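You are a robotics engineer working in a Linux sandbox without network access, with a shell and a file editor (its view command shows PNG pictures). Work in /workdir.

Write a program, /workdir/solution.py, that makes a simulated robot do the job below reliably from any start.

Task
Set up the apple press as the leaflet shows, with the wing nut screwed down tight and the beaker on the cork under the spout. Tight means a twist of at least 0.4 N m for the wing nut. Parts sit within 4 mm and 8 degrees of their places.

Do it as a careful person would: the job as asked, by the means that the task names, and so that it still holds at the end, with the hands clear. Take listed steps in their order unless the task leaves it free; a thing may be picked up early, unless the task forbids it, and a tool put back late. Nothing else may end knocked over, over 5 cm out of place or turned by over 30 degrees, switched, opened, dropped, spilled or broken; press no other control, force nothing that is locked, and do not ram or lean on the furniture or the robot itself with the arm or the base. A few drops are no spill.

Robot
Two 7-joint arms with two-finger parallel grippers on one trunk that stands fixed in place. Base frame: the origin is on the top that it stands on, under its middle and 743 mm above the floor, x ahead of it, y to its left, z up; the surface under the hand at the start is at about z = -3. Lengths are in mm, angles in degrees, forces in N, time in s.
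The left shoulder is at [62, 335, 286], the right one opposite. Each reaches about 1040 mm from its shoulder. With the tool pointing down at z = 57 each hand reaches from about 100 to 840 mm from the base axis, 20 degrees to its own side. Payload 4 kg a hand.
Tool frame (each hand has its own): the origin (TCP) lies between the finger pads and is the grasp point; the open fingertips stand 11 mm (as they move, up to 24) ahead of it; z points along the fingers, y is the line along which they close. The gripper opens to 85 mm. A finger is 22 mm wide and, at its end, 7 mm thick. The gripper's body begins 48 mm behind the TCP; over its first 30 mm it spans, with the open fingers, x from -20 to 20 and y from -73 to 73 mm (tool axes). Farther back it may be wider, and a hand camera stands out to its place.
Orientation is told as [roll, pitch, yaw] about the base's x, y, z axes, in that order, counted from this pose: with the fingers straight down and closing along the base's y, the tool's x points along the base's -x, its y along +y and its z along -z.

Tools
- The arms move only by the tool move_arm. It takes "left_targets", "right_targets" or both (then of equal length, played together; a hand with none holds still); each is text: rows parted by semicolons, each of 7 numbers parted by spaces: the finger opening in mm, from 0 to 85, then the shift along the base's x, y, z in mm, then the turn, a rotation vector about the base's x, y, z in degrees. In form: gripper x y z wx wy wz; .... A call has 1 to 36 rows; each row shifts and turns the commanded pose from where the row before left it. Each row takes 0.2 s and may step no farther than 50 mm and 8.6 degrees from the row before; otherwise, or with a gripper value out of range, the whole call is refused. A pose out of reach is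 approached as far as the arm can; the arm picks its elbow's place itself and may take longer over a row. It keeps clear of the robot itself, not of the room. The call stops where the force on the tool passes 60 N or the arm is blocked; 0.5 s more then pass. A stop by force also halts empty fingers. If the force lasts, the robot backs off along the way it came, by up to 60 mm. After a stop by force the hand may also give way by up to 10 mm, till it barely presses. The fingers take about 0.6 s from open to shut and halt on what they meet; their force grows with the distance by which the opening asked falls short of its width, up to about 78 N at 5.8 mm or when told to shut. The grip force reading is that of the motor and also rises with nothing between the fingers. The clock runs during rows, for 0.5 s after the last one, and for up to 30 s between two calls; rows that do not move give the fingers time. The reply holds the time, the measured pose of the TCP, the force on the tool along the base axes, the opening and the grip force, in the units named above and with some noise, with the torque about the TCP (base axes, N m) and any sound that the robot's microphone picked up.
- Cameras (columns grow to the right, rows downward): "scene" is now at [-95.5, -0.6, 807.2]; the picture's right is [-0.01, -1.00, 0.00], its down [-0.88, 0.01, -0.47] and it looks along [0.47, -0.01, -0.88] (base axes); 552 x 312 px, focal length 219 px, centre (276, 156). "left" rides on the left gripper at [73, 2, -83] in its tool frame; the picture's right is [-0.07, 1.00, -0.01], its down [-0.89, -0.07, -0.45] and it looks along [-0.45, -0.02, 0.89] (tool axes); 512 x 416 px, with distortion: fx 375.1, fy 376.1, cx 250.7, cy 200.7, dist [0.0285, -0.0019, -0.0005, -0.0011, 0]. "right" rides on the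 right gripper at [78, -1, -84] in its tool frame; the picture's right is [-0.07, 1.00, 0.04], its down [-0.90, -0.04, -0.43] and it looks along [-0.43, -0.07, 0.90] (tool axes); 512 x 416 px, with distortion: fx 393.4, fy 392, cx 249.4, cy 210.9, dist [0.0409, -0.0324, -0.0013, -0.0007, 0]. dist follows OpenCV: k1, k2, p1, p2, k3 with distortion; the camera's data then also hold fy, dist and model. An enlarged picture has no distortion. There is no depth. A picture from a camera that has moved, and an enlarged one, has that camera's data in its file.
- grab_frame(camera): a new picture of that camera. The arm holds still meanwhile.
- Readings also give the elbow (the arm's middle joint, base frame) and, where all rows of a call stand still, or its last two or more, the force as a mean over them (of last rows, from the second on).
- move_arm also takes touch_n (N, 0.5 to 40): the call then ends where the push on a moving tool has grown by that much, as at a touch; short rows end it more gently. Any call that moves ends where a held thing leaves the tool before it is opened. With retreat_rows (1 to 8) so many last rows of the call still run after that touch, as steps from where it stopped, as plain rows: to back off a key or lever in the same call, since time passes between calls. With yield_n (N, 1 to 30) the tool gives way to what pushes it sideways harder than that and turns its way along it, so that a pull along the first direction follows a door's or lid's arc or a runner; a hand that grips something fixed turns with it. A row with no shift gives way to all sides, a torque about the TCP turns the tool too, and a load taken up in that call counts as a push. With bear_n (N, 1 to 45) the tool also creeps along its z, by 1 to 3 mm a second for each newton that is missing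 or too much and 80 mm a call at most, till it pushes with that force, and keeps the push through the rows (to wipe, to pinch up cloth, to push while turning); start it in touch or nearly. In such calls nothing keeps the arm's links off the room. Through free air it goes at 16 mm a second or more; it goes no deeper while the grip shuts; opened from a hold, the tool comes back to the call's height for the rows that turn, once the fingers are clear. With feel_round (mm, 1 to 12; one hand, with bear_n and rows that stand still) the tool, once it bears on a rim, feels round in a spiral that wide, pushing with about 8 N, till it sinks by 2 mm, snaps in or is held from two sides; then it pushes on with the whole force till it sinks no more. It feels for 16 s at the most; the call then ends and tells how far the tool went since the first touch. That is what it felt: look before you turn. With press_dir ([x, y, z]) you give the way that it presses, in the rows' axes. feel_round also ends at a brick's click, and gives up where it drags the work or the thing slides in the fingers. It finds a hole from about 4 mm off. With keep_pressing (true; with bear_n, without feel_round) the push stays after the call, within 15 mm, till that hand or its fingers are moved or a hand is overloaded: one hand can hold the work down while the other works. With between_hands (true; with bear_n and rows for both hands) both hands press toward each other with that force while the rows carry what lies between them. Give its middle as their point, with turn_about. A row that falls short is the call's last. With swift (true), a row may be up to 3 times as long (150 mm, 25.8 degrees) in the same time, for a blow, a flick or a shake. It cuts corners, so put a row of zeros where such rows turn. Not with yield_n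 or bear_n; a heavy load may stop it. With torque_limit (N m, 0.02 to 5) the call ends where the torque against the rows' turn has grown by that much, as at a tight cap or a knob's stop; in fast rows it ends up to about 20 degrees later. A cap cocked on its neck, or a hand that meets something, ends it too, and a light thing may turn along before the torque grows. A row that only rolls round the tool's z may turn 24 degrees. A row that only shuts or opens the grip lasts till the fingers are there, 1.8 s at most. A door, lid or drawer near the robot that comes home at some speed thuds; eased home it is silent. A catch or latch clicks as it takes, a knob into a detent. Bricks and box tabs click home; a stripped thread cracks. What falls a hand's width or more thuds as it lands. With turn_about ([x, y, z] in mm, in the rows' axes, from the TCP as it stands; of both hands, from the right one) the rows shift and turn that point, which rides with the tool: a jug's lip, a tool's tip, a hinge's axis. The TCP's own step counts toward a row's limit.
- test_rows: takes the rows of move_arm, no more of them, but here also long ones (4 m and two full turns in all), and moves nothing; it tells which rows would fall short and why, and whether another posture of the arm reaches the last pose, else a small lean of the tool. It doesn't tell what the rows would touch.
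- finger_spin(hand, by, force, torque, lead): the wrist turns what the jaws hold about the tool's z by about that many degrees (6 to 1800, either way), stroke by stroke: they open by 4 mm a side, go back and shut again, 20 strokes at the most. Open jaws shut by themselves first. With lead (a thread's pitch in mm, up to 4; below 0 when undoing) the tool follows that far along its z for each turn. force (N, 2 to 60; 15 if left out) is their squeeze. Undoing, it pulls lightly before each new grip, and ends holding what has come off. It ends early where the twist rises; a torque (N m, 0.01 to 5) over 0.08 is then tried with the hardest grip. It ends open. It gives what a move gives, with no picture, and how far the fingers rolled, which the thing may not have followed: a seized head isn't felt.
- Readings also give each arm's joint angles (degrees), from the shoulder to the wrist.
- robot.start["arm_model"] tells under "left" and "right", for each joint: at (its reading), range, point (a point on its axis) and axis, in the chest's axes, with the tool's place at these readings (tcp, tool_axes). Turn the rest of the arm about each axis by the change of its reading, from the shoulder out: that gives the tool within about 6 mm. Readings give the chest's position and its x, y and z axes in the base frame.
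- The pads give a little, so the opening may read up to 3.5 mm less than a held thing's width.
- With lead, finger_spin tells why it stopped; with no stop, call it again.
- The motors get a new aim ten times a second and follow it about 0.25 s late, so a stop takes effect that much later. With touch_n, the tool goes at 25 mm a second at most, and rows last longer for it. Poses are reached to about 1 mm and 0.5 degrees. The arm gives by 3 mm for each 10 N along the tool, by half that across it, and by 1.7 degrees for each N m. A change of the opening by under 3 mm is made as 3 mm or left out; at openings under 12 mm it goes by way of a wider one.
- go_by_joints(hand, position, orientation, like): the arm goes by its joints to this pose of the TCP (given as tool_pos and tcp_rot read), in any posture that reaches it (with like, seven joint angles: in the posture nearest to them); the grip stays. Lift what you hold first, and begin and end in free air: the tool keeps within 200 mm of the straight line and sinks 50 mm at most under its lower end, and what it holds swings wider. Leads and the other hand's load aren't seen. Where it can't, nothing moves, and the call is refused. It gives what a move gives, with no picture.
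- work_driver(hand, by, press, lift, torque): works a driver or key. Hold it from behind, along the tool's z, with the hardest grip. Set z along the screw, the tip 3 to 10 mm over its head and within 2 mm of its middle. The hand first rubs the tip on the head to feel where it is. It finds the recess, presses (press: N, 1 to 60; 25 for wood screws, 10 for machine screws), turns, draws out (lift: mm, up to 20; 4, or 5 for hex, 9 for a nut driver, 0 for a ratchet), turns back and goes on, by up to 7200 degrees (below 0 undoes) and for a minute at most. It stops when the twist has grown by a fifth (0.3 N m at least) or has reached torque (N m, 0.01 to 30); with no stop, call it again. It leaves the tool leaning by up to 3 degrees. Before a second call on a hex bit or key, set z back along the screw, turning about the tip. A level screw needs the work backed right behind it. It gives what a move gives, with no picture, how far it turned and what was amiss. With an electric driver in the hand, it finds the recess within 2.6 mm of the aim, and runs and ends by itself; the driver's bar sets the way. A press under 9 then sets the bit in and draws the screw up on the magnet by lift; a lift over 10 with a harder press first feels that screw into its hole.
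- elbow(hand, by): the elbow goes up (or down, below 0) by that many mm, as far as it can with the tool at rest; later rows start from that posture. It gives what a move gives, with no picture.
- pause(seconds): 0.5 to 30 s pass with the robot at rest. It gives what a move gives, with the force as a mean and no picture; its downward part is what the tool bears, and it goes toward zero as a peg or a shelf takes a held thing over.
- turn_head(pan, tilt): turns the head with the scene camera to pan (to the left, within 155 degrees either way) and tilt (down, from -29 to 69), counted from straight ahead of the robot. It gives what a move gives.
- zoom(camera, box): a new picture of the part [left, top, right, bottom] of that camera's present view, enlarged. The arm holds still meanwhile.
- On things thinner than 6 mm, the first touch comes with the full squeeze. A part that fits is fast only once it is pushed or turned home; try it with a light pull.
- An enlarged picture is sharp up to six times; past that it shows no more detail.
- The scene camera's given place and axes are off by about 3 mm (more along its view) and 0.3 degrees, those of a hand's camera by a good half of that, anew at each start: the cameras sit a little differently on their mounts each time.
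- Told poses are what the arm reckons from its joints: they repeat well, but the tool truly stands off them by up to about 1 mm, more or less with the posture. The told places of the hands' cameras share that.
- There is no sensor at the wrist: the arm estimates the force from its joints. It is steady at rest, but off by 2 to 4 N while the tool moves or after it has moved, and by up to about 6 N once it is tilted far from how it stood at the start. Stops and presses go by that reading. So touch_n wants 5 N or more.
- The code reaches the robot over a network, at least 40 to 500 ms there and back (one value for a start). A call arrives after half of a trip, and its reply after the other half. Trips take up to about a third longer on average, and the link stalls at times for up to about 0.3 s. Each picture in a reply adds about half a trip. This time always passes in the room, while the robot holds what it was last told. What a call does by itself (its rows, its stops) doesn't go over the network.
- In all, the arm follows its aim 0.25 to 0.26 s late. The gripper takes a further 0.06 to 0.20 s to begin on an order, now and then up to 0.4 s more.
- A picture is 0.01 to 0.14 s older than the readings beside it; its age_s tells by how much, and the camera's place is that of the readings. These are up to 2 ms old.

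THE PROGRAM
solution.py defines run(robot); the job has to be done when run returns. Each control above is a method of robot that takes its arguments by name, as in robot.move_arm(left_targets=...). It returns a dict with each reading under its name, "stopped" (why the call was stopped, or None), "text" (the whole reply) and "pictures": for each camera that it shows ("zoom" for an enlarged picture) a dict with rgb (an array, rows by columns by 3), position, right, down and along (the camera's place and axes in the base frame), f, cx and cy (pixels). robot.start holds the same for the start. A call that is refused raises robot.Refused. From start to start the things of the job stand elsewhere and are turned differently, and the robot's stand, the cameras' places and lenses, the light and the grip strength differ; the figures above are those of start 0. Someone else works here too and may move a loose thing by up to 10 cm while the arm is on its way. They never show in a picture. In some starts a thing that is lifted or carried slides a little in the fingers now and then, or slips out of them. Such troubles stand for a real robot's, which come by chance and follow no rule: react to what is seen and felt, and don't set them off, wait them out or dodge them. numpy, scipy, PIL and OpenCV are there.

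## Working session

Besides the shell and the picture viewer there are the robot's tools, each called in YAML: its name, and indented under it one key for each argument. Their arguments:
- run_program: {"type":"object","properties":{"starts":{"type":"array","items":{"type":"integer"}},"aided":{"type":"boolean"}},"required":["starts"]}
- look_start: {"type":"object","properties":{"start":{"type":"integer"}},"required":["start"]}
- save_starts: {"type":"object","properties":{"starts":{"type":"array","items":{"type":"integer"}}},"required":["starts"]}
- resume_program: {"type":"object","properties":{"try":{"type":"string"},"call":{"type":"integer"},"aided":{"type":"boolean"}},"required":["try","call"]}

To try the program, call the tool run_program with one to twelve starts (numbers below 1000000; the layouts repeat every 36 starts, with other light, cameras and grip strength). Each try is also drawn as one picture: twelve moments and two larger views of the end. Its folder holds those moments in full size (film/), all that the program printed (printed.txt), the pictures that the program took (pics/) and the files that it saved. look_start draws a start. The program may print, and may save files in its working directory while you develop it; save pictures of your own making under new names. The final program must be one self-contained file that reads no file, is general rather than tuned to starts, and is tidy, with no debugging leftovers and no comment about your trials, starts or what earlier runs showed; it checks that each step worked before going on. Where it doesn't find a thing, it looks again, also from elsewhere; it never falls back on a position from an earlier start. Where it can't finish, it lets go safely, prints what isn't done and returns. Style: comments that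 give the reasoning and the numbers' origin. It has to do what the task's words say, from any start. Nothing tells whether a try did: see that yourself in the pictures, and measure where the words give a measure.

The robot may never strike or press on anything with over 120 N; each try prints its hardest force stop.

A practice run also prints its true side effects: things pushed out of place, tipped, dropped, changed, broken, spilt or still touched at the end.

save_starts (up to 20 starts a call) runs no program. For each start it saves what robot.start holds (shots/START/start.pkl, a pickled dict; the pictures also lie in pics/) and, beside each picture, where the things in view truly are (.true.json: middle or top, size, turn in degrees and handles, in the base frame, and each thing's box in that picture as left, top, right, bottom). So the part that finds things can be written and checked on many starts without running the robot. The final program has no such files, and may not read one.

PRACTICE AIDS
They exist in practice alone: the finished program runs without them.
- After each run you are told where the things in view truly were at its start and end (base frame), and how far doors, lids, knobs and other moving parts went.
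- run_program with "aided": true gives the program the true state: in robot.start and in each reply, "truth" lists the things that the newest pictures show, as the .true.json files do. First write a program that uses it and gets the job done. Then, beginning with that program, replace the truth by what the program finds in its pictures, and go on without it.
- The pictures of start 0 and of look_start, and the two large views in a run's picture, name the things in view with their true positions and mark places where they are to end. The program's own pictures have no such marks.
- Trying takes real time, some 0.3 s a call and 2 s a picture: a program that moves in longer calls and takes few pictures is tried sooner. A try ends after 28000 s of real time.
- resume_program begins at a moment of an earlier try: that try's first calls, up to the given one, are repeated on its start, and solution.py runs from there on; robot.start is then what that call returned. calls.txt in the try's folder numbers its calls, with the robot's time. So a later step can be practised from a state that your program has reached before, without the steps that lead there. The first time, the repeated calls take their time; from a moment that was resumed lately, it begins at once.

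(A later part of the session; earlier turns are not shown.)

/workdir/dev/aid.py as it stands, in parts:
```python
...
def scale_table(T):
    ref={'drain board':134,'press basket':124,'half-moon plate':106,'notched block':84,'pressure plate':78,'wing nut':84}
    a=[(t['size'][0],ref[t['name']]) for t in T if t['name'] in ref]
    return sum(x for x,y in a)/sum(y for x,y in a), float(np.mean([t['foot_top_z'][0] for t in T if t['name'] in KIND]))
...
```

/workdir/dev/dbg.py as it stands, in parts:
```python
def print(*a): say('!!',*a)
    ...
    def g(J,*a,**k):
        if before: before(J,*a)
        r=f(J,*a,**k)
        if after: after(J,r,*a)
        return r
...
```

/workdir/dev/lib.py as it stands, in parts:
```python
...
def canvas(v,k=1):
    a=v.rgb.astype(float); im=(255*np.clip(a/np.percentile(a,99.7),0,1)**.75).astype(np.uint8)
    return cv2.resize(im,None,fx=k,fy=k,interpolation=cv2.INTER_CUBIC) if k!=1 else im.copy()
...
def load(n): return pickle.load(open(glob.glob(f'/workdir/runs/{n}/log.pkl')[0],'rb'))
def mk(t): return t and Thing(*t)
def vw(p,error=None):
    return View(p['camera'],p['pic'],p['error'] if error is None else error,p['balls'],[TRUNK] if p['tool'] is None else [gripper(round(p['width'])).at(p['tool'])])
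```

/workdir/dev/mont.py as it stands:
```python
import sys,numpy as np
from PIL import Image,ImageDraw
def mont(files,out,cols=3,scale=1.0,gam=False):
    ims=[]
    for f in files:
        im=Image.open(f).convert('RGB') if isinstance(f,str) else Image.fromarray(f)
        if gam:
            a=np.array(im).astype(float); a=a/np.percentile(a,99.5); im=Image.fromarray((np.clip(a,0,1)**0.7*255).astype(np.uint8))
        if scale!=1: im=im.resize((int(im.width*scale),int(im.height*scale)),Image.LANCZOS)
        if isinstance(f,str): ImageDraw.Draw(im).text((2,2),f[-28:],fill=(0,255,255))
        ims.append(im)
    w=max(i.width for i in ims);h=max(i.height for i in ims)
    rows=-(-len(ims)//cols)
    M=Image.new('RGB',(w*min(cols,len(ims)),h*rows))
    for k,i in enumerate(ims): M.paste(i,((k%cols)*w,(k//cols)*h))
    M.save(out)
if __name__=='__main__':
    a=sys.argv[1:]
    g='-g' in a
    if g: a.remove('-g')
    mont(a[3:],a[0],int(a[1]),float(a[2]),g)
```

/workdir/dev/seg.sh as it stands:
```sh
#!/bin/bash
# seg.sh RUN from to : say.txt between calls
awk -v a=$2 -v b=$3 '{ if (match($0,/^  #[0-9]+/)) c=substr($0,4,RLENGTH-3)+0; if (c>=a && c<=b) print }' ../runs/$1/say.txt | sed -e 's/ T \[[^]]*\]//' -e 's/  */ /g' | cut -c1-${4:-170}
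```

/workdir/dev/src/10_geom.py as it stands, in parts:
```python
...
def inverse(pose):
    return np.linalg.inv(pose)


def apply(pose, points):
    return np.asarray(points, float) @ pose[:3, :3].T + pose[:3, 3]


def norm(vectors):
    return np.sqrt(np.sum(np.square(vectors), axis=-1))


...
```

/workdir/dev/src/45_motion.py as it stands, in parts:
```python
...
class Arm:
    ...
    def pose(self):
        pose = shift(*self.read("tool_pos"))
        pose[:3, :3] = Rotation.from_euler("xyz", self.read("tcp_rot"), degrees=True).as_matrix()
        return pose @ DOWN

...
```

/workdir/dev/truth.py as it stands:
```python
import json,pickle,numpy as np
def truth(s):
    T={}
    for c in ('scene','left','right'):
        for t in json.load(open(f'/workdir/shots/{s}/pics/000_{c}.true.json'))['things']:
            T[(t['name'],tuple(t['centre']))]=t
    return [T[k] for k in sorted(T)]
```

```bash
cd /workdir/dev; cat src/35_find.py | sed -n 1,154p
```

```text
# --------------------------------------------------------------------------------------
# Finding parts: the picture is redrawn as a map of the table, rims and patches of colour
# in the map suggest parts, and each suggestion has to pass a fit of all its edges.
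# --------------------------------------------------------------------------------------

MAP_PITCH = 2.0
# The radius and height of each round part's plainest rim; the basket's is the hole in the pulp.
RIMS = {"drain board": (67, 6), "basket": (15.5, 54), "pressure plate": (39, 4), "beaker": (27, 51)}
# Each part's shade, its lightness counted from the bench's, and the spread from light to light.
SHADES = {"drain board": ((-0.65, 0.60, 0.43), (0.30, 0.13, 0.25)),
          "half-moon": ((-0.75, 0.62, 0.42), (0.34, 0.17, 0.25)),
          "basket": ((-0.25, 0.33, 0.60), (0.30, 0.13, 0.25)),
          "block": ((-1.15, 0.38, 0.31), (0.35, 0.14, 0.25)),
          "pressure plate": ((-0.95, -0.32, 0.32), (0.35, 0.15, 0.25)),
          "wing nut": ((-0.80, 1.05, 0.19), (0.40, 0.26, 0.30)),
          "beaker": ((-0.15, 0.10, 0.20), (0.30, 0.08, 0.12))}


def shades(view, points):
    """Log lightness, log red over green, and log green over blue."""
    red, green, blue = np.moveaxis(view.sample(view.project(points)), -1, 0)
    return np.dstack([(red + green + blue) / 3, red - green, green - blue])


def contrast(a, b):
    """How far two shades are apart; red against green is what shadows change least."""
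    return norm((a - b) * [1, 3, 1])


def mean_under(values, seen, mask):
    """The mean of a map's seen values under a sliding mask; it fades where little is seen."""
    total, weight = (signal.fftconvolve(a, b[::-1, ::-1], "same")
                     for a, b in ((values * seen, mask), (seen, np.abs(mask))))
    return total.real / np.maximum(weight, 0.6 * np.abs(mask).sum())


def suggestions(view, table, part, screens):
    """Poses on the table (a grid of points) at which the view may show this part."""
    radius, height = ((0, part.centre[2]) if part.has_heading
                      else np.multiply(RIMS[part.kind], part.scale))
    points = table + height * UP
    seen, shade = view.sees_map(points, screens), shades(view, points)
    window = grid((-80, 81), (-80, 81), MAP_PITCH)
    if radius:
        # Squared as complex numbers, the steps across a rim agree whichever side is lighter.
        dx, dy = np.gradient(shade, axis=(0, 1))
        steps = np.sum((dx + 1j * dy) ** 2, axis=-1)
        ring = (np.exp(-2j * np.arctan2(window[..., 1], window[..., 0]))
                * (np.abs(norm(window) - radius) < 1.5 * MAP_PITCH))
        yaws, scores = [0], [mean_under(steps / (np.abs(steps) + CLEAR_STEP ** 2), seen, ring)]
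    else:
        yaws, scores = range(0, 360 if part.kind == "half-moon" else 180, 15), []
        # The wood's shade is the median over 200 mm, as the arms cast wide shadows.
        wood = np.where(seen[..., None], shade, np.median(shade[seen], axis=0))[::8, ::8]
        wood = cv2.resize(ndimage.median_filter(wood, (13, 13, 1)), seen.shape[::-1])
        like = np.clip((contrast(shade, wood) - 0.2) / 0.6, 0, 1)
        for yaw in yaws:
            out = np.min([part.at(turn(z=yaw) @ part.pose).distance(window + share * height * UP)
                          for share in (0.6, 1, 1.4)], axis=0)
            scores.append(mean_under(like, seen, 1.0 * (out < 0))
                          - mean_under(like, seen, 1.0 * (np.abs(out - 9) < 5)))
    scores = np.array(scores)
    best = scores.max(axis=0)
    peaks = np.argwhere((best == ndimage.maximum_filter(best, 15)) & (best > 0.25))
    peaks = sorted(map(tuple, peaks), key=lambda at: -best[at])[:3 if radius else 7]
    heading = np.degrees(np.arctan2(*(table[1, 0] - table[0, 0])[1::-1]))
    yaws = heading + np.array(yaws)[scores.argmax(axis=0)]
    return [(best[at], shift(*table[at]) @ turn(z=yaws[at]) @ part.pose) for at in peaks]


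def settle(views, part, screens, reach, height=1e-3):
    """Fits a resting part that may be off by `reach` sideways and by `height` up or down."""
    spin = 1.3 * reach if part.has_heading else 1e-3
    model = upright(part)
    result = fit(views, [(model, screens)], (reach, reach, height, spin))
    return model(result.x, None), result


def stands_out(view, part, screens):
    """How cleanly a part's outline parts its shade from the wood's, and how like that shade is."""
    points = grid((-120, 120), (-120, 120), MAP_PITCH) + part.foot - 0.5 * UP
    seen, shade = view.sees_map(points, screens), shades(view, points)
    covered = part.hides(points.reshape(-1, 3), view.eye).reshape(seen.shape)
    away = ndimage.distance_transform_edt(~covered) * MAP_PITCH
    inside, outside = covered & seen, (away > 2) & (away < 9) & seen
    if inside.sum() <= 0.3 * covered.sum() or outside.sum() < 50:
        return 0.0, 0.0
    own, wood = (np.median(shade[mask & seen], axis=0) for mask in (covered, ~covered & (away < 60)))
    nearer = contrast(shade, own) < contrast(shade, wood)
    mean, spread = SHADES[part.kind]
    odd = norm((own - wood * [1, 0, 0] - mean) / spread)
    return nearer[inside].mean() - nearer[outside].mean(), 1 / (1 + (odd / 3) ** 4)


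def overlap(part, other):
    """Whether two things would take up the same piece of the table."""
    points = grid((-70, 70), (-70, 70), 4).reshape(-1, 3) + part.foot + 2 * UP
    points = points[part.distance(points) < 3]
    return np.sum(other.distance(points) < 1) > 0.3 * len(points)


def bench_map(press, pitch, margin=25):
    """A grid of points on the bench's top."""
    return apply(press.pose, grid(*np.c_[BENCH.low + margin, BENCH.high - margin][:2], pitch))


def find_parts(views, press, samples, screens, least):
    """The parts that lie on the bench as these samples lie over the origin, the surest first."""
    found, bench = [], bench_map(press, MAP_PITCH)
    for view in views:
        seen = view.sees_map(bench, screens)
        if seen.sum() < 2000:
            continue
        table = bench[ndimage.find_objects(ndimage.maximum_filter(seen, 41).astype(int))[0]]
        for sample in samples:
            for score, pose in suggestions(view, table, sample, screens):
                part, result = settle([view], sample.at(pose), screens, 2 + 2 * sample.has_heading)
                clean, like = stands_out(view, part, screens)
                found.append((result.support * np.sqrt(result.share) * like
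                              * (score if part.kind == "basket" else clean), part))
    parts = []
    for merit, part in sorted(found, key=lambda each: -each[0]):
        if merit > least and not any(overlap(part, other) or overlap(other, part)
                                     for other in [*parts, *screens]):
            parts.append(part)
    return parts


def find_leaflet(view, press):
    """The leaflet behind the press, by the foot of its sheet: paper is bluer than wood."""
    points = bench_map(press, 4)
    seen = view.sees_map(points, [press])
    if not seen.any():
        return None
    blue = view.sample(view.project(points)) @ [-1, 0, 1.3]
    paper = np.clip((blue - np.percentile(blue[seen], 40) - 0.2) / 0.08, -1, 1)
    behind = apply(inverse(press.pose), points)[..., 1] > 100
    guesses = []
    for yaw, scale in itertools.product(range(-21, 22, 3), (0.94, 1.0, 1.06)):
        x, y, _ = np.moveaxis(apply(turn(z=-yaw), grid((-300, 301), (-160, 161), 4)), -1, 0)
        beyond = np.abs(x) - SHEET.high[0] * scale
        # Paper along the foot, none in front of it and none to its sides.
        score = behind * sum(weight * mean_under(paper, seen, 1.0 * mask) for weight, mask in (
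            (0.5, (beyond < 0) & (y > 0) & (y < 20)), (-0.3, (beyond < 0) & (y < 0) & (y > -20)),
            (-0.2, (np.abs(beyond - 20) < 15) & (y > 0) & (y < 24))))
        pose = shift(*points.reshape(-1, 3)[score.argmax()]) @ turn(z=yaw_of(press.pose) + yaw)
        guesses.append((score.max(), Thing("leaflet", pose @ turn(x=-SHEET_LEAN), scale, [SHEET])))
    score, sheet = max(guesses, key=lambda each: each[0])
    result = fit([view], [(sized(sheet), [press])], (8, 4, 1.5, 3))
    sheet = sized(sheet)(result.x, view)
    sure = score > 0.55 and result.support > 0.65 and result.share > 0.55
    return Thing("leaflet", sheet.pose, sheet.scale, [EASEL]) if sure else None
```

```bash
cd /workdir/dev; export OMP_NUM_THREADS=1 OPENBLAS_NUM_THREADS=1; for r in 027 028 029 031 032; do python3 drops.py $r; done 2>&1 | cut -c1-200; cat dbg.py | cut -c1-260
```

```text
029_start109 62 move_arm [218. 224. 154.] [  0.   0. -73.] 
      62 {'name': 'press basket', 'centre': [220.0, 227.0, 29.0], 'size': [115.0, 115.0, 65.0], 'yaw': 169.0, 'tilt': 0, 'foot_top_z': [-3.0, 62.0]}
029_start109 159 move_arm [  97. -104.   97.] [   0.    8. -137.] 
      159 {'name': 'notched block', 'centre': [100.0, -95.0, 6.0], 'size': [78.0, 19.0, 19.0], 'yaw': -161.0, 'tilt': 90, 'foot_top_z': [-3.0, 15.0]}
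029_start109 244 go_by_joints [142. -77. 157.] [-0.  8. 26.] thud
      244 {'name': 'notched block', 'centre': [100.0, -80.0, 6.0], 'size': [78.0, 19.0, 19.0], 'yaw': 177.0, 'tilt': 90, 'foot_top_z': [-3.0, 15.0]}
029_start109 341 move_arm [422. 233. 133.] [  0.   8. 179.] 
      341 {'name': 'notched block', 'centre': [354.0, 166.0, 6.0], 'size': [78.0, 19.0, 19.0], 'yaw': -15.0, 'tilt': 180, 'foot_top_z': [-3.0, 15.0]}
      352 {'name': 'notched block', 'centre': [409.0, 109.0, 6.0], 'size': [78.0, 19.0, 19.0], 'yaw': -16.0, 'tilt': 180, 'foot_top_z': [-3.0, 15.0]}
029_start109 518 move_arm [ 207. -411.  149.] [   0.  -22. -113.] thud
      518 {'name': 'enamel beaker', 'centre': [166.0, -361.0, 25.0], 'size': [52.0, 52.0, 48.0], 'yaw': 37.0, 'tilt': 81, 'foot_top_z': [-14.0, 65.0]}
      519 {'name': 'enamel beaker', 'centre': [158.0, -350.0, 22.0], 'size': [52.0, 52.0, 48.0], 'yaw': 43.0, 'tilt': 91, 'foot_top_z': [-15.0, 59.0]}
      520 {'name': 'enamel beaker', 'centre': [159.0, -349.0, 22.0], 'size': [52.0, 52.0, 48.0], 'yaw': 43.0, 'tilt': 91, 'foot_top_z': [-14.0, 58.0]}
029_start115 242 go_by_joints [302. -21. 154.] [   0.    8. -166.] 
029_start115 317 move_arm [ 298. -253.  121.] [ 0.  0. 76.] 
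      317 {'name': 'pressure plate', 'centre': [299.0, -253.0, 4.0], 'size': [75.0, 75.0, 19.0], 'yaw': -102.0, 'tilt': 0, 'foot_top_z': [-5.0, 14.0]}
029_start119 66 move_arm [339. 257.  87.] [ -0. -38.  80.] 
029_start139 260 go_by_joints [ 660. -358.  197.] [   1.    8. -114.] thud
      260 {'name': 'notched block', 'centre': [652.0, -316.0, 5.0], 'size': [89.0, 21.0, 21.0], 'yaw': -140.0, 'tilt': 90, 'foot_top_z': [-5.0, 16.0]}
029_start139 374 move_arm [ 638. -343.   75.] [   0.   25. -141.] 
029_start143 172 go_by_joints [332. -19. 326.] [  0.   8. -13.] thud
      172 {'name': 'notched block', 'centre': [296.0, -23.0, 3.0], 'size': [89.0, 21.0, 21.0], 'yaw': -8.0, 'tilt': 0, 'foot_top_z': [-8.0, 13.0]}
      184 {'name': 'notched block', 'centre': [181.0, -132.0, 108.0], 'size': [89.0, 21.0, 21.0], 'yaw': -135.0, 'tilt': 0, 'foot_top_z': [98.0, 119.0]}
029_start143 229 move_arm [579. 514.  75.] [-0. -0. 65.] 
029_start143 245 move_arm [578. 514. 146.] [  0.   0. 105.] thud
032_start16 392 move_arm [158.  72.  81.] [  0.   8. 137.] 
      392 {'name': 'notched block', 'centre': [178.0, 54.0, 3.0], 'size': [82.0, 19.0, 19.0], 'yaw': -43.0, 'tilt': 0, 'foot_top_z': [-7.0, 13.0]}

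def print(*a): say('!!',*a)
def tru(J,p):
    c=[from_truth(t,TS[0]) for t in J.robot.truth or [] if KIND.get(t['name'])==p.kind]; T=[t for t in J.robot.truth or [] if KIND.get(t['name'])==p.kind]
    if not c: return ''
    k=int(np.argmin([norm(x.centre-p.centre) for x in c])); t=c[k]
    return 'err %s yaw %.0f tilt %s/%.0f'%(np.r_[(p.centre-t.centre)[:2],p.centre[2]-T[k]['centre'][2]],0 if p.kind in ROUND else wrap(yaw_of(p.pose)-yaw_of(t.pose),180),T[k].get('tilt'),tilt_of(p.pose))
TS=[1]; LAST=[None]
_fit=fit
def fit(*a,**k): LAST[0]=_fit(*a,**k); return LAST[0]
def lf(): return 'x %s sup %.2f sh %.2f'%LAST[0][:3]
def hook(name,after=None,before=None):
    f=getattr(Job,name)
    def g(J,*a,**k):
        if before: before(J,*a)
        r=f(J,*a,**k)
        if after: after(J,r,*a)
        return r
    setattr(Job,name,g)
def state(J): return dict(press=tk(J.press),leaflet=tk(J.leaflet),loose=[tk(t) for t in J.loose],fitted=[(tk(t),t.seat) for t in J.fitted],err=[a.camera_error for a in J.arms],head=J.head_error,gone=[tk(t) for t in J.gone],tight=J.tight,held=[(tk(a.held),a.gra
def mark(J,*a): LOG.setdefault('state',{})[len(LOG['calls'])]=state(J); say('@',len(LOG['calls']),*a)
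hook('get_bearings',lambda J,r:say('>press',J.press.pose[:3,3],round(yaw_of(J.press.pose),1),round(J.press.scale,3),'true',TS,'head',J.head_error,'leaflet',J.leaflet and J.leaflet.pose[:2,3],'missing',J.missing()))
hook('search',lambda J,r,*a:say('>search',J.missing(),[(p.kind[:2],*p.centre[:2].astype(int).tolist()) for p in J.loose]))
hook('fit_part',None,lambda J,k,s:mark(J,'====',k))
hook('reach_for',None,lambda J,p,L:say('>take',p.kind,p.centre,L.arm.side,'g%.1f c%.1f'%(L.grasp.cost,L.cost),'w%.1f'%L.grasp.width,'lean %.0f'%(180-tilt_of(L.poses[2]))))
hook('locate',lambda J,r,a,p,*_:say('>locate',lf(),tru(J,p)))
hook('check_hold',lambda J,r,a,*_:say('>hold',lf(),tru(J,a.held.at(a.pose@a.held.pose))))
hook('line_up',lambda J,r,a,s:say('>lineup',(inverse(s)@r)[:2,3],lf()))
hook('lower',lambda J,r,a,s,*_:say('>short %.1f'%(a.pose[2,3]-(s@inverse(a.held.pose))[2,3])))
hook('inspect',lambda J,r,a,p:say('>inspect',lf(),r and tru(J,r),'| seat',tru(J,p)))
hook('examine',lambda J,r,k,t,re:say('>examine',k,t,re,[round(x,2) for x in SURE[-9:]],[(p.centre,tru(J,p)) for p in J.loose[-1:] if p.kind==k]),lambda J,*a:SURE.clear())
hook('hand_over',None,lambda J,a,s:mark(J,'== pass',a.side))
hook('recheck',lambda J,r:say('>recheck',len(J.fitted)),lambda J:mark(J,'== recheck'))
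SURE=[]; _rec=recognise
def recognise(*a): r=_rec(*a); SURE.append(float(r[0])); SURE.sort(); return r
hook('tighten',lambda J,r,n:say('>tight z %.1f'%((n.pose[2,3]-J.table)/J.press.scale),tru(J,n)),lambda J,n:mark(J,'==== tighten'))
def run(robot):
    robot=Spy(robot)
    if robot.truth: TS[:]=[round(x,3) for x in scale_table(robot.truth)]
    try: J=Job(robot); J.work(); say('>DONE'); J.stand_back(); J.look()
    except Exception: say(traceback.format_exc())
    say('cpu',time.process_time()); dump()
```

```bash
cd /workdir/dev; export OMP_NUM_THREADS=1 OPENBLAS_NUM_THREADS=1; cat fin.py; for r in 027 028 029 031 032; do python3 fin.py $r; done 2>&1 | cut -c1-220; ./seg.sh 032_start16 328 382 170 | grep -v -E "go [lr]|^ pic"
```

```text
# true end errors in aided runs
from lib import *
def errors(L):
    P=[p for p in L['pics'] if p['truth']][-1]; press=mk(P['press']); s=press.scale
    T=[t for t in P['truth'] if t['name'] in KIND]
    nut=[t for t in T if t['name']=='wing nut']; pose=press.pose.copy()
    if nut and norm(np.array(nut[0]['centre'][:2])-pose[:2,3])<5: pose[:2,3]=nut[0]['centre'][:2]
    d=[t for t in T if t['name']=='drain board']
    if d: pose[2,3]=d[0]['foot_top_z'][0]-82*s
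    out=[]
    for t in T:
        k=KIND[t['name']]; c=apply(inverse(pose),t['centre'])
        seats=[Thing(k,shift(*np.multiply((x,y,220 if k=='wing nut' else z),s))@turn(z=a),s) for kk,pl in LEAFLET if kk==k for x,y,z,a in pl]
        se=min(seats,key=lambda q:norm(q.centre-c)); e=c-se.centre; yaw=wrap(t['yaw']-yaw_of(pose)-yaw_of(se.pose),180) if k in('block','half-moon') else 0
        bad=norm(e)>3 or abs(yaw)>4 or t['tilt']>3
        out.append('%s%.1f'%(k[:2],norm(e))+('!%s y%.0f t%d'%(e.round(1),yaw,t['tilt']) if bad else ''))
    return 'axis%s '%(press.pose-pose)[:3,3].round(1)+' '.join(out)
if __name__=='__main__':
  for d in sorted(glob.glob('/workdir/runs/%s_*'%sys.argv[1])): print(d.split('_')[1],errors(pickle.load(open(d+'/log.pkl','rb')))[:230])
start13 axis[ 0.4 -0.3  2.2] dr0.5 ba1.0 ha1.8 ha2.1 bl0.1 bl0.9 bl2.0 bl1.5 pr1.0 be132.5![122.6 -48.5 -12.8] y0 t0 wi0.5
start0 axis[ 0.4 -0.3  0.6] dr0.6 ba0.3 ha1.5 ha0.9 bl2.1 bl1.4 bl0.5 bl1.4 pr1.0 be1.4 wi0.6
start4 axis[0.1 0.2 1.1] dr1.0 ba1.4 ha2.1 bl2.8 bl1.5 bl0.5 bl1.0 pr1.4 be1.7 wi0.9
start5 axis[ 0.1 -0.2 -0.1] dr1.0 ba1.4 ha1.4 ha1.3 bl1.4 bl1.2 bl1.6 bl1.1 pr1.1 be3.3![2.5 1.6 1.4] y0 t0 wi0.8
start6 axis[ 0.2 -0.1 -1.4] dr1.2 ba2.2 ha2.1 ha2.1 bl0.4 bl1.3 bl2.0 bl2.4 pr0.7 be1.9 wi0.4
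start108 axis[-0.9 -0.6 -1.7] dr0.6 ba1.5 ha1.5 ha0.7 bl1.9 bl0.5 bl0.4 bl1.3 pr0.1 be2.1 wi0.6
start109 axis[-0.3  0.5  0.3] dr1.4 ba2.3 ha3.2![-2.7  1.7 -0. ] y-1 t0 ha2.6 bl2.4 bl5.9![-4.7 -1.2  3.4] y-7 t179 bl4.2![-2.1  3.7  0.1] y-2 t0 bl0.7 pr2.4![-1.1  0.9  1.9] y0 t4 be297.1![287.  -76.  -11.1] y0 t91 wi3.
start110 axis[0.2 1.  0.3] dr1.2 ba2.3 ha2.1 ha1.1 bl0.2 bl2.2 bl2.2 bl1.0 pr1.1 be1.9 wi0.7
start111 axis[-0.2 -0.9  0.5] dr1.4 ba1.6 ha1.9 ha0.8 bl0.7 bl0.7 bl1.7 bl1.0 pr1.5 be2.1 wi0.3
start115 axis[-0.2 -0.   0.1] dr1.2 ba2.3 ha2.0 ha1.4 bl8.0![-6.  -4.4  3. ] y-12 t179 bl1.6 bl1.1![ 0.4 -1.   0. ] y-4 t0 bl1.9![-0.9  1.6 -0.6] y-4 t0 pr2.0![-1.   0.1  1.8] y0 t4 be0.7 wi3.1![0.  0.  3.1] y0 t0
start118 axis[0.  0.  0.7] dr1.2 ba2.5 ha2.3 ha3.0 bl429.3![ 395.3  -39.6 -162.6] y-4 t0 bl0.4 bl150.5![ -0.7   0.4 150.5] y0 t1 bl1.3 pr427.2![-372.3   67.5 -198.5] y0 t0 be231.5![164.4 162.4 -12.9] y0 t0 wi310.8![  97.
start119 axis[0. 0. 1.] dr0.9 ba2.9 ha25.7![-0.4 -0.6 25.7] y-0 t0 ha2.3 bl373.7![ 262.5 -205.1 -169.2] y71 t0 bl240.2![ 104.9 -134.3 -169.2] y39 t0 bl456.2![ 421.8   40.  -169.2] y5 t0 bl246.9![  84.4  158.8 -169.2] y-3
start120 axis[-0.6  0.2 -0.6] dr1.0 ba2.8 ha2.4 ha1.9 bl1.1 bl1.0 bl1.1 bl2.5 pr1.1 be0.8 wi0.4
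start123 axis[-0.9  0.4  0. ] dr1.4 ba2.0 ha2.2 ha2.4 bl0.4 bl1.1 bl0.5 bl1.6 pr0.8 be1.4 wi0.3
start139 axis[0.  0.  0.9] dr1.3 ba3.0![ 2.   2.2 -0.5] y0 t0 ha1.6 ha2.4 bl0.8 bl320.3![  66.4  248.2 -191.2] y-3 t90 bl2.7 bl1.7 pr287.7![-167.9  -97.4 -212.3] y0 t0 be215.0![213.7 -17.8 -14.3] y0 t0 wi521.7![ 465.4   
start142 axis[-0.6 -0.2  0.2] dr1.2 ba1.5 ha2.9 ha0.8 bl0.9 bl1.0 bl0.7 bl1.5 pr0.3 be1.5 wi0.1
start143 axis[-0.  -0.1  0.7] dr1.1 ba1.5 ha1.7 ha2.0 bl1.5 bl1.1 bl1.5 bl1.4 pr1.2 be1.9 wi0.6
start139 axis[0.  0.  0.9] dr1.3 ba3.0![ 2.   2.2 -0.5] y0 t0 ha1.6 ha2.4 bl0.8 bl1.9 bl1.7 bl0.8 pr287.7![-167.9  -97.4 -212.3] y0 t0 be215.0![213.7 -17.8 -14.3] y0 t0 wi521.7![ 465.4   34.8 -233.1] y0 t0
start12 axis[ 0.   0.  -0.2] dr1.3 ba1.0 ha0.7 ha1.4 bl7.3![ 7.1  1.7 -0. ] y0 t0 bl1.3 bl26.0![ 0.1  1.8 26. ] y0 t0 bl483.1![-395.4  220.9 -168. ] y89 t0 pr431.2![ 345.2  157.7 -204.8] y0 t0 be219.4![-131.2  175.3  -13
start14 axis[ 0.  0. -0.] dr1.4 ba2.2 ha1017.4![ -17.3 -511.4 -879.4] y-47 t180 ha2.3 bl208.8![ -11.1 -134.9 -159. ] y-83 t0 bl219.0![  89.7  121.  -159. ] y51 t0 bl296.5![ 208.4  138.5 -159. ] y-25 t0 bl490.7![ 461.8  -
start15 axis[-0.1  0.1  0.8] dr0.8 ba1.8 ha1.6 ha0.8 bl1.5 bl1.1 bl1.2 bl1.3 pr1.0 be1.2 wi1.1
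start16 axis[ 0.   0.  -0.2] dr1.3 ba2.6 ha1.8 ha3.4![-3.  -1.6 -0.5] y0 t0 bl1.0 bl1.2 bl1.9 bl1.8 pr478.7![-422.6 -113.6 -194. ] y0 t180 be172.3![ 107.8 -133.8  -13.1] y0 t0 wi518.4![-445.6  157.9 -212.9] y0 t0
start17 axis[0.  0.  0.9] dr1.3 ba208.5![-172.1   76.   -90. ] y0 t0 ha412.5![-385.7   28.2 -143.7] y83 t0 ha319.2![-221.1  179.9 -143.7] y-9 t0 bl236.1![ -48.7 -162.8 -163.9] y82 t0 bl280.1![ 203.5  101.  -163.9] y-22 t
start18 axis[0.2 0.1 1.7] dr0.2 ba1.0 ha1.5 ha0.8 bl1.7 bl1.7 bl1.6 bl0.8 pr1.0 be1.6 wi0.9
>hold x [-0.1 0. -0.4 0. 0.7 0.1] sup 0.93 sh 0.73 err [-0. 0.3 -0.8] yaw -0 tilt 0/1
 #332 t816 mo l [296.1 8.9 321.8] F [ 0.5 0.9 -1.1] w 19.1 53.9 
 #333 t822 mo l [295.9 9.2 194.8] F [-0.6 0.6 1.4] w 19.1 53.6 
>hold x [-0. -0. -0.3 0.1 0.1 -0.1] sup 0.92 sh 0.73 err [-0.4 0.5 -0.7] yaw -0 tilt 1/0
>lineup [3.1 1.1] x [-0.2 1.7 0.3 0. ] sup 0.79 sh 0.52
 #335 t826 mo l [294.5 11.6 170.5] F [-0.7 1.2 1. ] w 19.1 53.9 stopped in row 12 (left hand): touch
>short -0.3
 #336 t827 mo l [294.5 11.7 170.5] F [0.3 0.6 0.5] w 24.1 0.1 
 #337 t830 mo l [295.5 -25.7 252.5] F [-0.3 0.3 -1.5] w 24.1 0.0 
>inspect x [-2.9 3.5 -0.5 0.1 0.4 -0.1] sup 0.94 sh 0.87 err [-0.2 0.6 -0.2] yaw 1 tilt 0/0 | seat err [ 2.7 -2.9 0.3] yaw 1 tilt 0/0
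!! Trying again, as the half-moon does not seem to sit right.
@ 338 == recheck
>inspect x [-0.7 -0.4 -0.2 -0. 0.4 -0.1] sup 0.90 sh 0.82 err [ 0.2 -0.4 0.4] yaw 0 tilt 0/0 | seat err [ 0.9 -0. 0.6] yaw 0 tilt 0/0
>recheck 3
@ 347 ==== half-moon
>examine half-moon [291.7 37.1 144.3] 120 [0.52, 0.52, 0.52, 0.52, 0.53, 0.54, 0.54, 0.55, 0.83] [(array([289.4, 39.4, 144.9]), 'err [ 0.4 -0.6 0.9] yaw 0 tilt 0/0')]
>search [] [('bl', 176, 55), ('bl', 302, -452), ('bl', 192, -338), ('pr', 210, 313), ('wi', 454, 491), ('bl', 454, -434), ('be', 195, -189), ('ha', 289, 39)]
>take half-moon [289.4 39.4 144.9] right g1.8 c8.8 w19.4 lean 8
 #365 t927 mo r [290.7 79.4 279.4] F [ 2.1 -2.3 1.4] w 42.1 0.0 
>locate x [ 0. 0.1 -0.1 0. ] sup 0.91 sh 0.72 err [ 0.4 -0.5 0.8] yaw 0 tilt 0/0
 #367 t932 mo r [291.5 64.8 181. ] F [ 1.9 -1.3 2.4] w 42.1 0.1 
>locate x [ 0. -0.7 -0.3 0. ] sup 0.91 sh 0.72 err [ 0.4 -0.7 0.3] yaw 0 tilt 0/0
 #369 t934 mo r [291.6 64.9 175.2] F [ 1.7 -1.1 2.8] w 42.1 0.0 
 #370 t935 mo r [291.5 64.9 175.2] F [ 1.8 -1.1 2.9] w 24.8 0.0 
 #371 t937 mo r [291.6 65. 175.2] F [ 1.7 -1.3 2.8] w 19.1 53.5 
 #372 t940 mo r [291.4 64.5 325.6] F [ 0.8 -1.6 -0.8] w 19.1 53.7 
>hold x [-0.3 0.1 0.7 -0.1 0.4 0.1] sup 0.91 sh 0.58 err [-0.2 -1.5 -0.1] yaw -0 tilt 2/0
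>hold x [-0.5 0.1 1. -0. 1. 0. ] sup 0.94 sh 0.64 err [ 0.4 -0.9 -0.8] yaw -0 tilt 2/1
 #376 t943 mo r [293.6 63.8 326.7] F [ 1.9 -1.9 -0.5] w 19.1 53.8 
 #377 t949 mo r [293.4 64.1 200.8] F [ 1.8 -3.3 1.3] w 19.1 53.6 
>hold x [ 0.1 0.1 -0.1 -0. 0.2 0.1] sup 0.92 sh 0.56 err [ 0.2 -1.7 -0.7] yaw -0 tilt 1/0
>lineup [2. 1.5] x [-0.5 0.6 0. 0. ] sup 0.79 sh 0.71
 #379 t952 mo r [291.4 65.7 176. ] F [ 1.3 -1.6 5.9] w 19.1 53.6 
>short -0.7
 #380 t954 mo r [291.3 65.7 175.9] F [ 2.5 -1.8 0.2] w 24.1 0.1 
 #381 t956 mo r [290.8 83.8 277. ] F [ 1.1 -2.1 -0.8] w 24.1 0.2 
>inspect x [-1.7 1.3 -1.1 -0.6 0. 0.2] sup 0.94 sh 0.70 err [ 0. -1.6 -0.8] yaw -0 tilt 0/1 | seat err [ 1.7 -2.9 0.3] yaw -0 tilt 0/0
@ 382 ==== block
>search [] [('bl', 176, 55), ('bl', 302, -452), ('bl', 192, -338), ('pr', 210, 313), ('wi', 454, 491), ('bl', 454, -434), ('be', 195, -189)]
```

```bash
cd /workdir/dev; export OMP_NUM_THREADS=1 OPENBLAS_NUM_THREADS=1; cat > t15.py <<'E'
from lib import *
for d in sorted(sum([glob.glob('/workdir/runs/%s_*'%a) for a in sys.argv[1:]],[])):
    try: L=pickle.load(open(d+'/log.pkl','rb'))
    except Exception: continue
    P=[p for p in L['pics'] if p['truth'] and p['press']]
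    press=mk(P[-1]['press']); ax=press.pose[:2,3]
    nut=[t for t in P[-1]['truth'] if t['name']=='wing nut']
    if nut and norm(np.array(nut[0]['centre'][:2])-ax)<5: ax=np.array(nut[0]['centre'][:2])
    out=[]
    for p in P:
        nf=len(p['fitted']); g=lambda n:next((np.array(t['centre'][:2])-ax for t in p['truth'] if t['name']==n),None)
        b,dr=g('press basket'),g('drain board')
        f=lambda v:'-' if v is None else '(%.1f,%.1f)'%tuple(v)
        if nf==0 and p['tag']=='check_hold' and dr is not None and norm(dr)<8: out.append('Dh'+f(dr))
        if nf==0 and p['tag'] in('fit_part','inspect'): out.append('D'+f(dr))
        if nf==1 and p['tag']=='check_hold' and b is not None and norm(b)<10: out.append('Bh'+f(b)); c0=p['call']
        if nf==1 and p['tag'] in('fit_part','inspect'):
            out.append('B'+f(b)+' D'+f(dr))
            C=[o for n,k,o in L['calls'][c0-1:p['call']]]
            z=[o['left_tool_pos'][2] for o in C]; k=max(i for i,o in enumerate(C) if o['left_gripper_width']<13)if min(o['left_gripper_width'] for o in C)<13 else 0
            for h in('left','right'):
                out.append(h[0]+' down'+f((np.array(C[k][h+'_tool_pos'])-C[0][h+'_tool_pos'])[:2])+' rel'+f((np.array(C[k+1][h+'_tool_pos'])-C[k][h+'_tool_pos'])[:2])+'@%.0f'%np.degrees(np.arctan2(*(np.array(C[k][h+'_tool_pos'][:2])-ax)[::-1])))
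    print(d.split('/')[-1][4:],' '.join(out))
E
python3 t15.py 028 029 032
```

```text
Traceback (most recent call last):
  File "/workdir/dev/t15.py", line 20, in <module>
    z=[o['left_tool_pos'][2] for o in C]; k=max(i for i,o in enumerate(C) if o['left_gripper_width']<13)if min(o['left_gripper_width'] for o in C)<13 else 0
       ~^^^^^^^^^^^^^^^^^
KeyError: 'left_tool_pos'
```

```bash
cd /workdir/dev; export OMP_NUM_THREADS=1 OPENBLAS_NUM_THREADS=1; sed -i "s/C=\[o for n,k,o in L\['calls'\]\[c0-1:p\['call'\]\]\]/C=[o for n,k,o in L['calls'][c0-2:p['call']] if 'left_tool_pos' in o]/" t15.py; python3 t15.py 028 029 032
```

```text
start0 Dh(0.0,-1.0) D(0.0,-1.0) Bh(-2.0,1.0) B(-1.0,0.0) D(0.0,0.0) l down(0.3,-0.3) rel(0.1,0.5)@-122 r down(0.0,-0.9) rel(0.1,0.0)@42
start4 Dh(-1.0,-1.0) D(0.0,-1.0) Bh(1.0,1.0) B(1.0,1.0) D(0.0,0.0) l down(0.1,-0.1) rel(0.5,0.9)@66 r down(0.5,0.4) rel(-0.2,-0.1)@-128
start5 Dh(0.0,-1.0) D(0.0,-1.0) Bh(1.0,4.0) Bh(1.0,5.0) Bh(3.0,6.0) Bh(1.0,7.0) B(1.0,1.0) D(0.0,1.0) l down(0.0,-3.8) rel(-1.5,1.5)@129 r down(0.0,-3.7) rel(-0.3,1.0)@-24
start6 Dh(0.0,-1.0) D(1.0,0.0) Bh(-5.0,-2.0) B(-2.0,-1.0) D(0.0,0.0) l down(2.2,1.2) rel(0.8,0.2)@135 r down(1.8,0.6) rel(0.5,0.3)@-70
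start108 Dh(0.0,0.0) D(0.0,0.0) Bh(-2.0,1.0) B(-2.0,-1.0) D(0.0,0.0) l down(1.5,-0.6) rel(-0.3,0.4)@57 r down(2.3,-0.8) rel(-0.6,-0.2)@-138
start109 Dh(0.0,1.0) D(0.0,1.0) Bh(1.0,2.0) B(2.0,0.0) D(1.0,1.0) l down(0.3,-0.2) rel(-2.1,0.2)@88 r down(0.0,0.0) rel(2.8,-0.9)@-106
start110 Dh(1.0,2.0) D(1.0,1.0) Bh(2.0,-1.0) B(2.0,-1.0) D(1.0,0.0) l down(0.6,0.3) rel(0.4,0.3)@54 r down(-0.6,1.2) rel(0.0,-0.3)@-123
start111 Dh(-1.0,-2.0) D(-1.0,-1.0) Bh(2.0,-2.0) B(-1.0,1.0) D(-1.0,1.0) l down(-0.3,0.7) rel(-1.8,0.7)@73 r down(-0.5,1.2) rel(-0.2,-0.2)@-104
start115 Dh(0.0,0.0) D(0.0,0.0) Bh(1.0,1.0) B(2.0,1.0) D(0.0,1.0) l down(1.1,0.0) rel(0.0,0.1)@59 r down(0.8,0.1) rel(0.3,-1.2)@-137
start118 Dh(0.6,0.0) D(0.6,0.0) Bh(0.6,2.0) B(-1.4,2.0) D(0.6,1.0) l down(-1.2,0.0) rel(-0.3,-0.2)@144 r down(-1.4,0.6) rel(0.3,0.4)@-57
start119 Dh(0.4,-0.6) D(-0.6,-0.6) Bh(1.4,6.4) Bh(0.4,3.4) Bh(1.4,4.4) B(-1.6,2.4) D(-0.6,0.4) l down(-0.5,-2.1) rel(-1.6,0.7)@161 r down(-1.2,-2.1) rel(0.4,-0.1)@-33
start120 Dh(-1.0,-1.0) D(0.0,-1.0) Bh(-2.0,1.0) B(-1.0,2.0) D(0.0,1.0) l down(0.1,-0.4) rel(1.7,-0.2)@96 r down(-0.2,0.0) rel(-1.2,-0.9)@-96
start123 Dh(-1.0,0.0) D(0.0,-1.0) Bh(0.0,3.0) B(0.0,2.0) D(1.0,1.0) l down(-0.3,-0.8) rel(-0.6,-1.1)@124 r down(-0.3,-1.0) rel(2.3,1.0)@-53
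start139 Dh(0.1,0.1) D(-0.9,0.1) Bh(2.1,2.1) B(2.1,2.1) D(0.1,1.1) l down(-0.3,-0.6) rel(0.1,0.5)@120 r down(-0.7,-0.2) rel(0.3,-0.1)@-31
start142 Dh(0.0,-1.0) D(-1.0,-1.0) Bh(0.0,1.0) B(-1.0,1.0) D(-1.0,0.0) l down(-0.7,0.7) rel(0.0,-1.1)@144 r down(-1.4,0.6) rel(0.2,-0.9)@-57
start143 Dh(0.0,0.0) D(0.0,-1.0) Bh(-1.0,2.0) B(-1.0,1.0) D(0.0,1.0) l down(0.5,-0.1) rel(1.2,0.1)@41 r down(0.7,0.4) rel(-0.2,-0.2)@-121
start12 Dh(-0.8,-0.6) D(-0.8,-0.6) Bh(-1.8,0.4) B(-0.8,0.4) D(0.2,-0.6) l down(1.0,0.2) rel(1.7,1.0)@94 r down(1.6,0.6) rel(-0.4,-1.2)@-94
start14 Dh(0.1,-0.3) D(0.1,-0.3) Bh(1.1,1.7) B(1.1,1.7) D(0.1,1.7) l down(0.4,-0.2) rel(-0.7,-0.2)@-26 r down(0.8,-0.7) rel(-0.1,-0.3)@130
start15 Dh(0.0,0.0) D(0.0,0.0) Bh(-2.0,2.0) B(-1.0,1.0) D(0.0,0.0) l down(1.1,-1.2) rel(0.3,-0.7)@35 r down(0.8,-1.3) rel(-0.7,1.1)@-147
start16 Dh(0.1,0.7) D(0.1,0.7) Bh(-0.9,3.7) B(-0.9,2.7) D(-0.9,1.7) l down(-0.7,-0.2) rel(0.4,-0.1)@52 r down(-0.5,-0.5) rel(0.3,0.0)@-155
start17 Dh(-0.1,1.3) D(-0.1,1.3)
start18 Dh(0.0,-1.0) D(0.0,0.0) Bh(0.0,-1.0) B(1.0,0.0) D(0.0,0.0) l down(0.0,0.0) rel(-0.3,-0.2)@96 r down(0.0,0.0) rel(-0.3,-0.2)@-89
```

```bash
cd /workdir/dev; export OMP_NUM_THREADS=1 OPENBLAS_NUM_THREADS=1; cat > t16.py <<'E'
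from lib import *
# beaker against the cork, both measured in the last hand picture
ims=[]
for d in sorted(sum([glob.glob('/workdir/runs/%s_*'%a) for a in sys.argv[1:]],[])):
    try: L=pickle.load(open(d+'/log.pkl','rb'))
    except Exception: continue
    P=[p for p in L['pics'] if len(p['fitted'])==10 and p['tag'] in('fit_part','inspect')]
    if not P: continue
    p=P[-1]; press=mk(p['press']); s=press.scale
    T={t['name']:t for t in L['pics'][-1]['truth'] or []}
    o=''
    if 'enamel beaker' in T and 'wing nut' in T:
        pose=press.pose.copy(); e0=apply(inverse(pose),T['enamel beaker']['centre'])-[118*s,0,38.75*s]; pose[:2,3]=T['wing nut']['centre'][:2]
        o='vs my press %s  vs nut %s'%(e0.round(1),(apply(inverse(pose),T['enamel beaker']['centre'])-[118*s,0,38.75*s]).round(1))
    print(d.split('/')[-1][4:],o,'s %.3f true %.3f'%(s,scale_table(L['start']['truth'])[0]),sorted(T)[:0])
    ims.append(cv2.resize(canvas(vw(p)),(240,240)))
mont(ims[:15],'v.png',5)
print(sorted(T))
E
python3 t16.py 028 029 032
```

```text
start0 vs my press [ 0.6 -0.8  0.3]  vs nut [ 0.9 -0.5  0.3] s 0.946 true 0.949 []
start4 vs my press [-0.6  1.1 -0.1]  vs nut [-0.8  1.1 -0.1] s 0.923 true 0.927 []
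start5 vs my press [2.3 1.6 1.5]  vs nut [2.5 1.6 1.5] s 1.005 true 1.008 []
start6 vs my press [ 1.7 -0.6  1.5]  vs nut [ 1.8 -0.5  1.5] s 0.974 true 0.975 []
start108 vs my press [1.4 1.  2.7]  vs nut [1.9 0.1 2.7] s 0.946 true 0.949 []
start110 vs my press [-0.4  0.8  0.4]  vs nut [-1.3  1.1  0.4] s 0.965 true 0.966 []
start111 vs my press [ 0.5 -0.1  0.9]  vs nut [ 1.4 -0.3  0.9] s 0.981 true 0.986 []
start115 vs my press [ 0.  -0.1  0.5]  vs nut [ 0.  -0.3  0.5] s 0.963 true 0.963 []
start120 vs my press [ 0.1 -0.1  0.9]  vs nut [-0.1 -0.7  0.9] s 1.026 true 1.024 []
start123 vs my press [-0.8  0.   0.1]  vs nut [-1.  -0.9  0.1] s 1.022 true 1.023 []
start142 vs my press [ 0.1 -0.6  0.5]  vs nut [ 0.3 -1.2  0.5] s 1.057 true 1.060 []
start143 vs my press [-0.6 -0.2  1.1]  vs nut [-0.6 -0.2  1.1] s 1.059 true 1.059 []
start15 vs my press [-0.1  0.1  0.4]  vs nut [-0.2  0.1  0.4] s 1.022 true 1.023 []
start18 vs my press [ 0.4  0.8 -0.3]  vs nut [ 0.3  0.9 -0.3] s 1.071 true 1.071 []
['drain board', 'enamel beaker', 'half-moon plate', 'notched block', 'press basket', 'press leaflet', 'pressure plate', 'wing nut']
```

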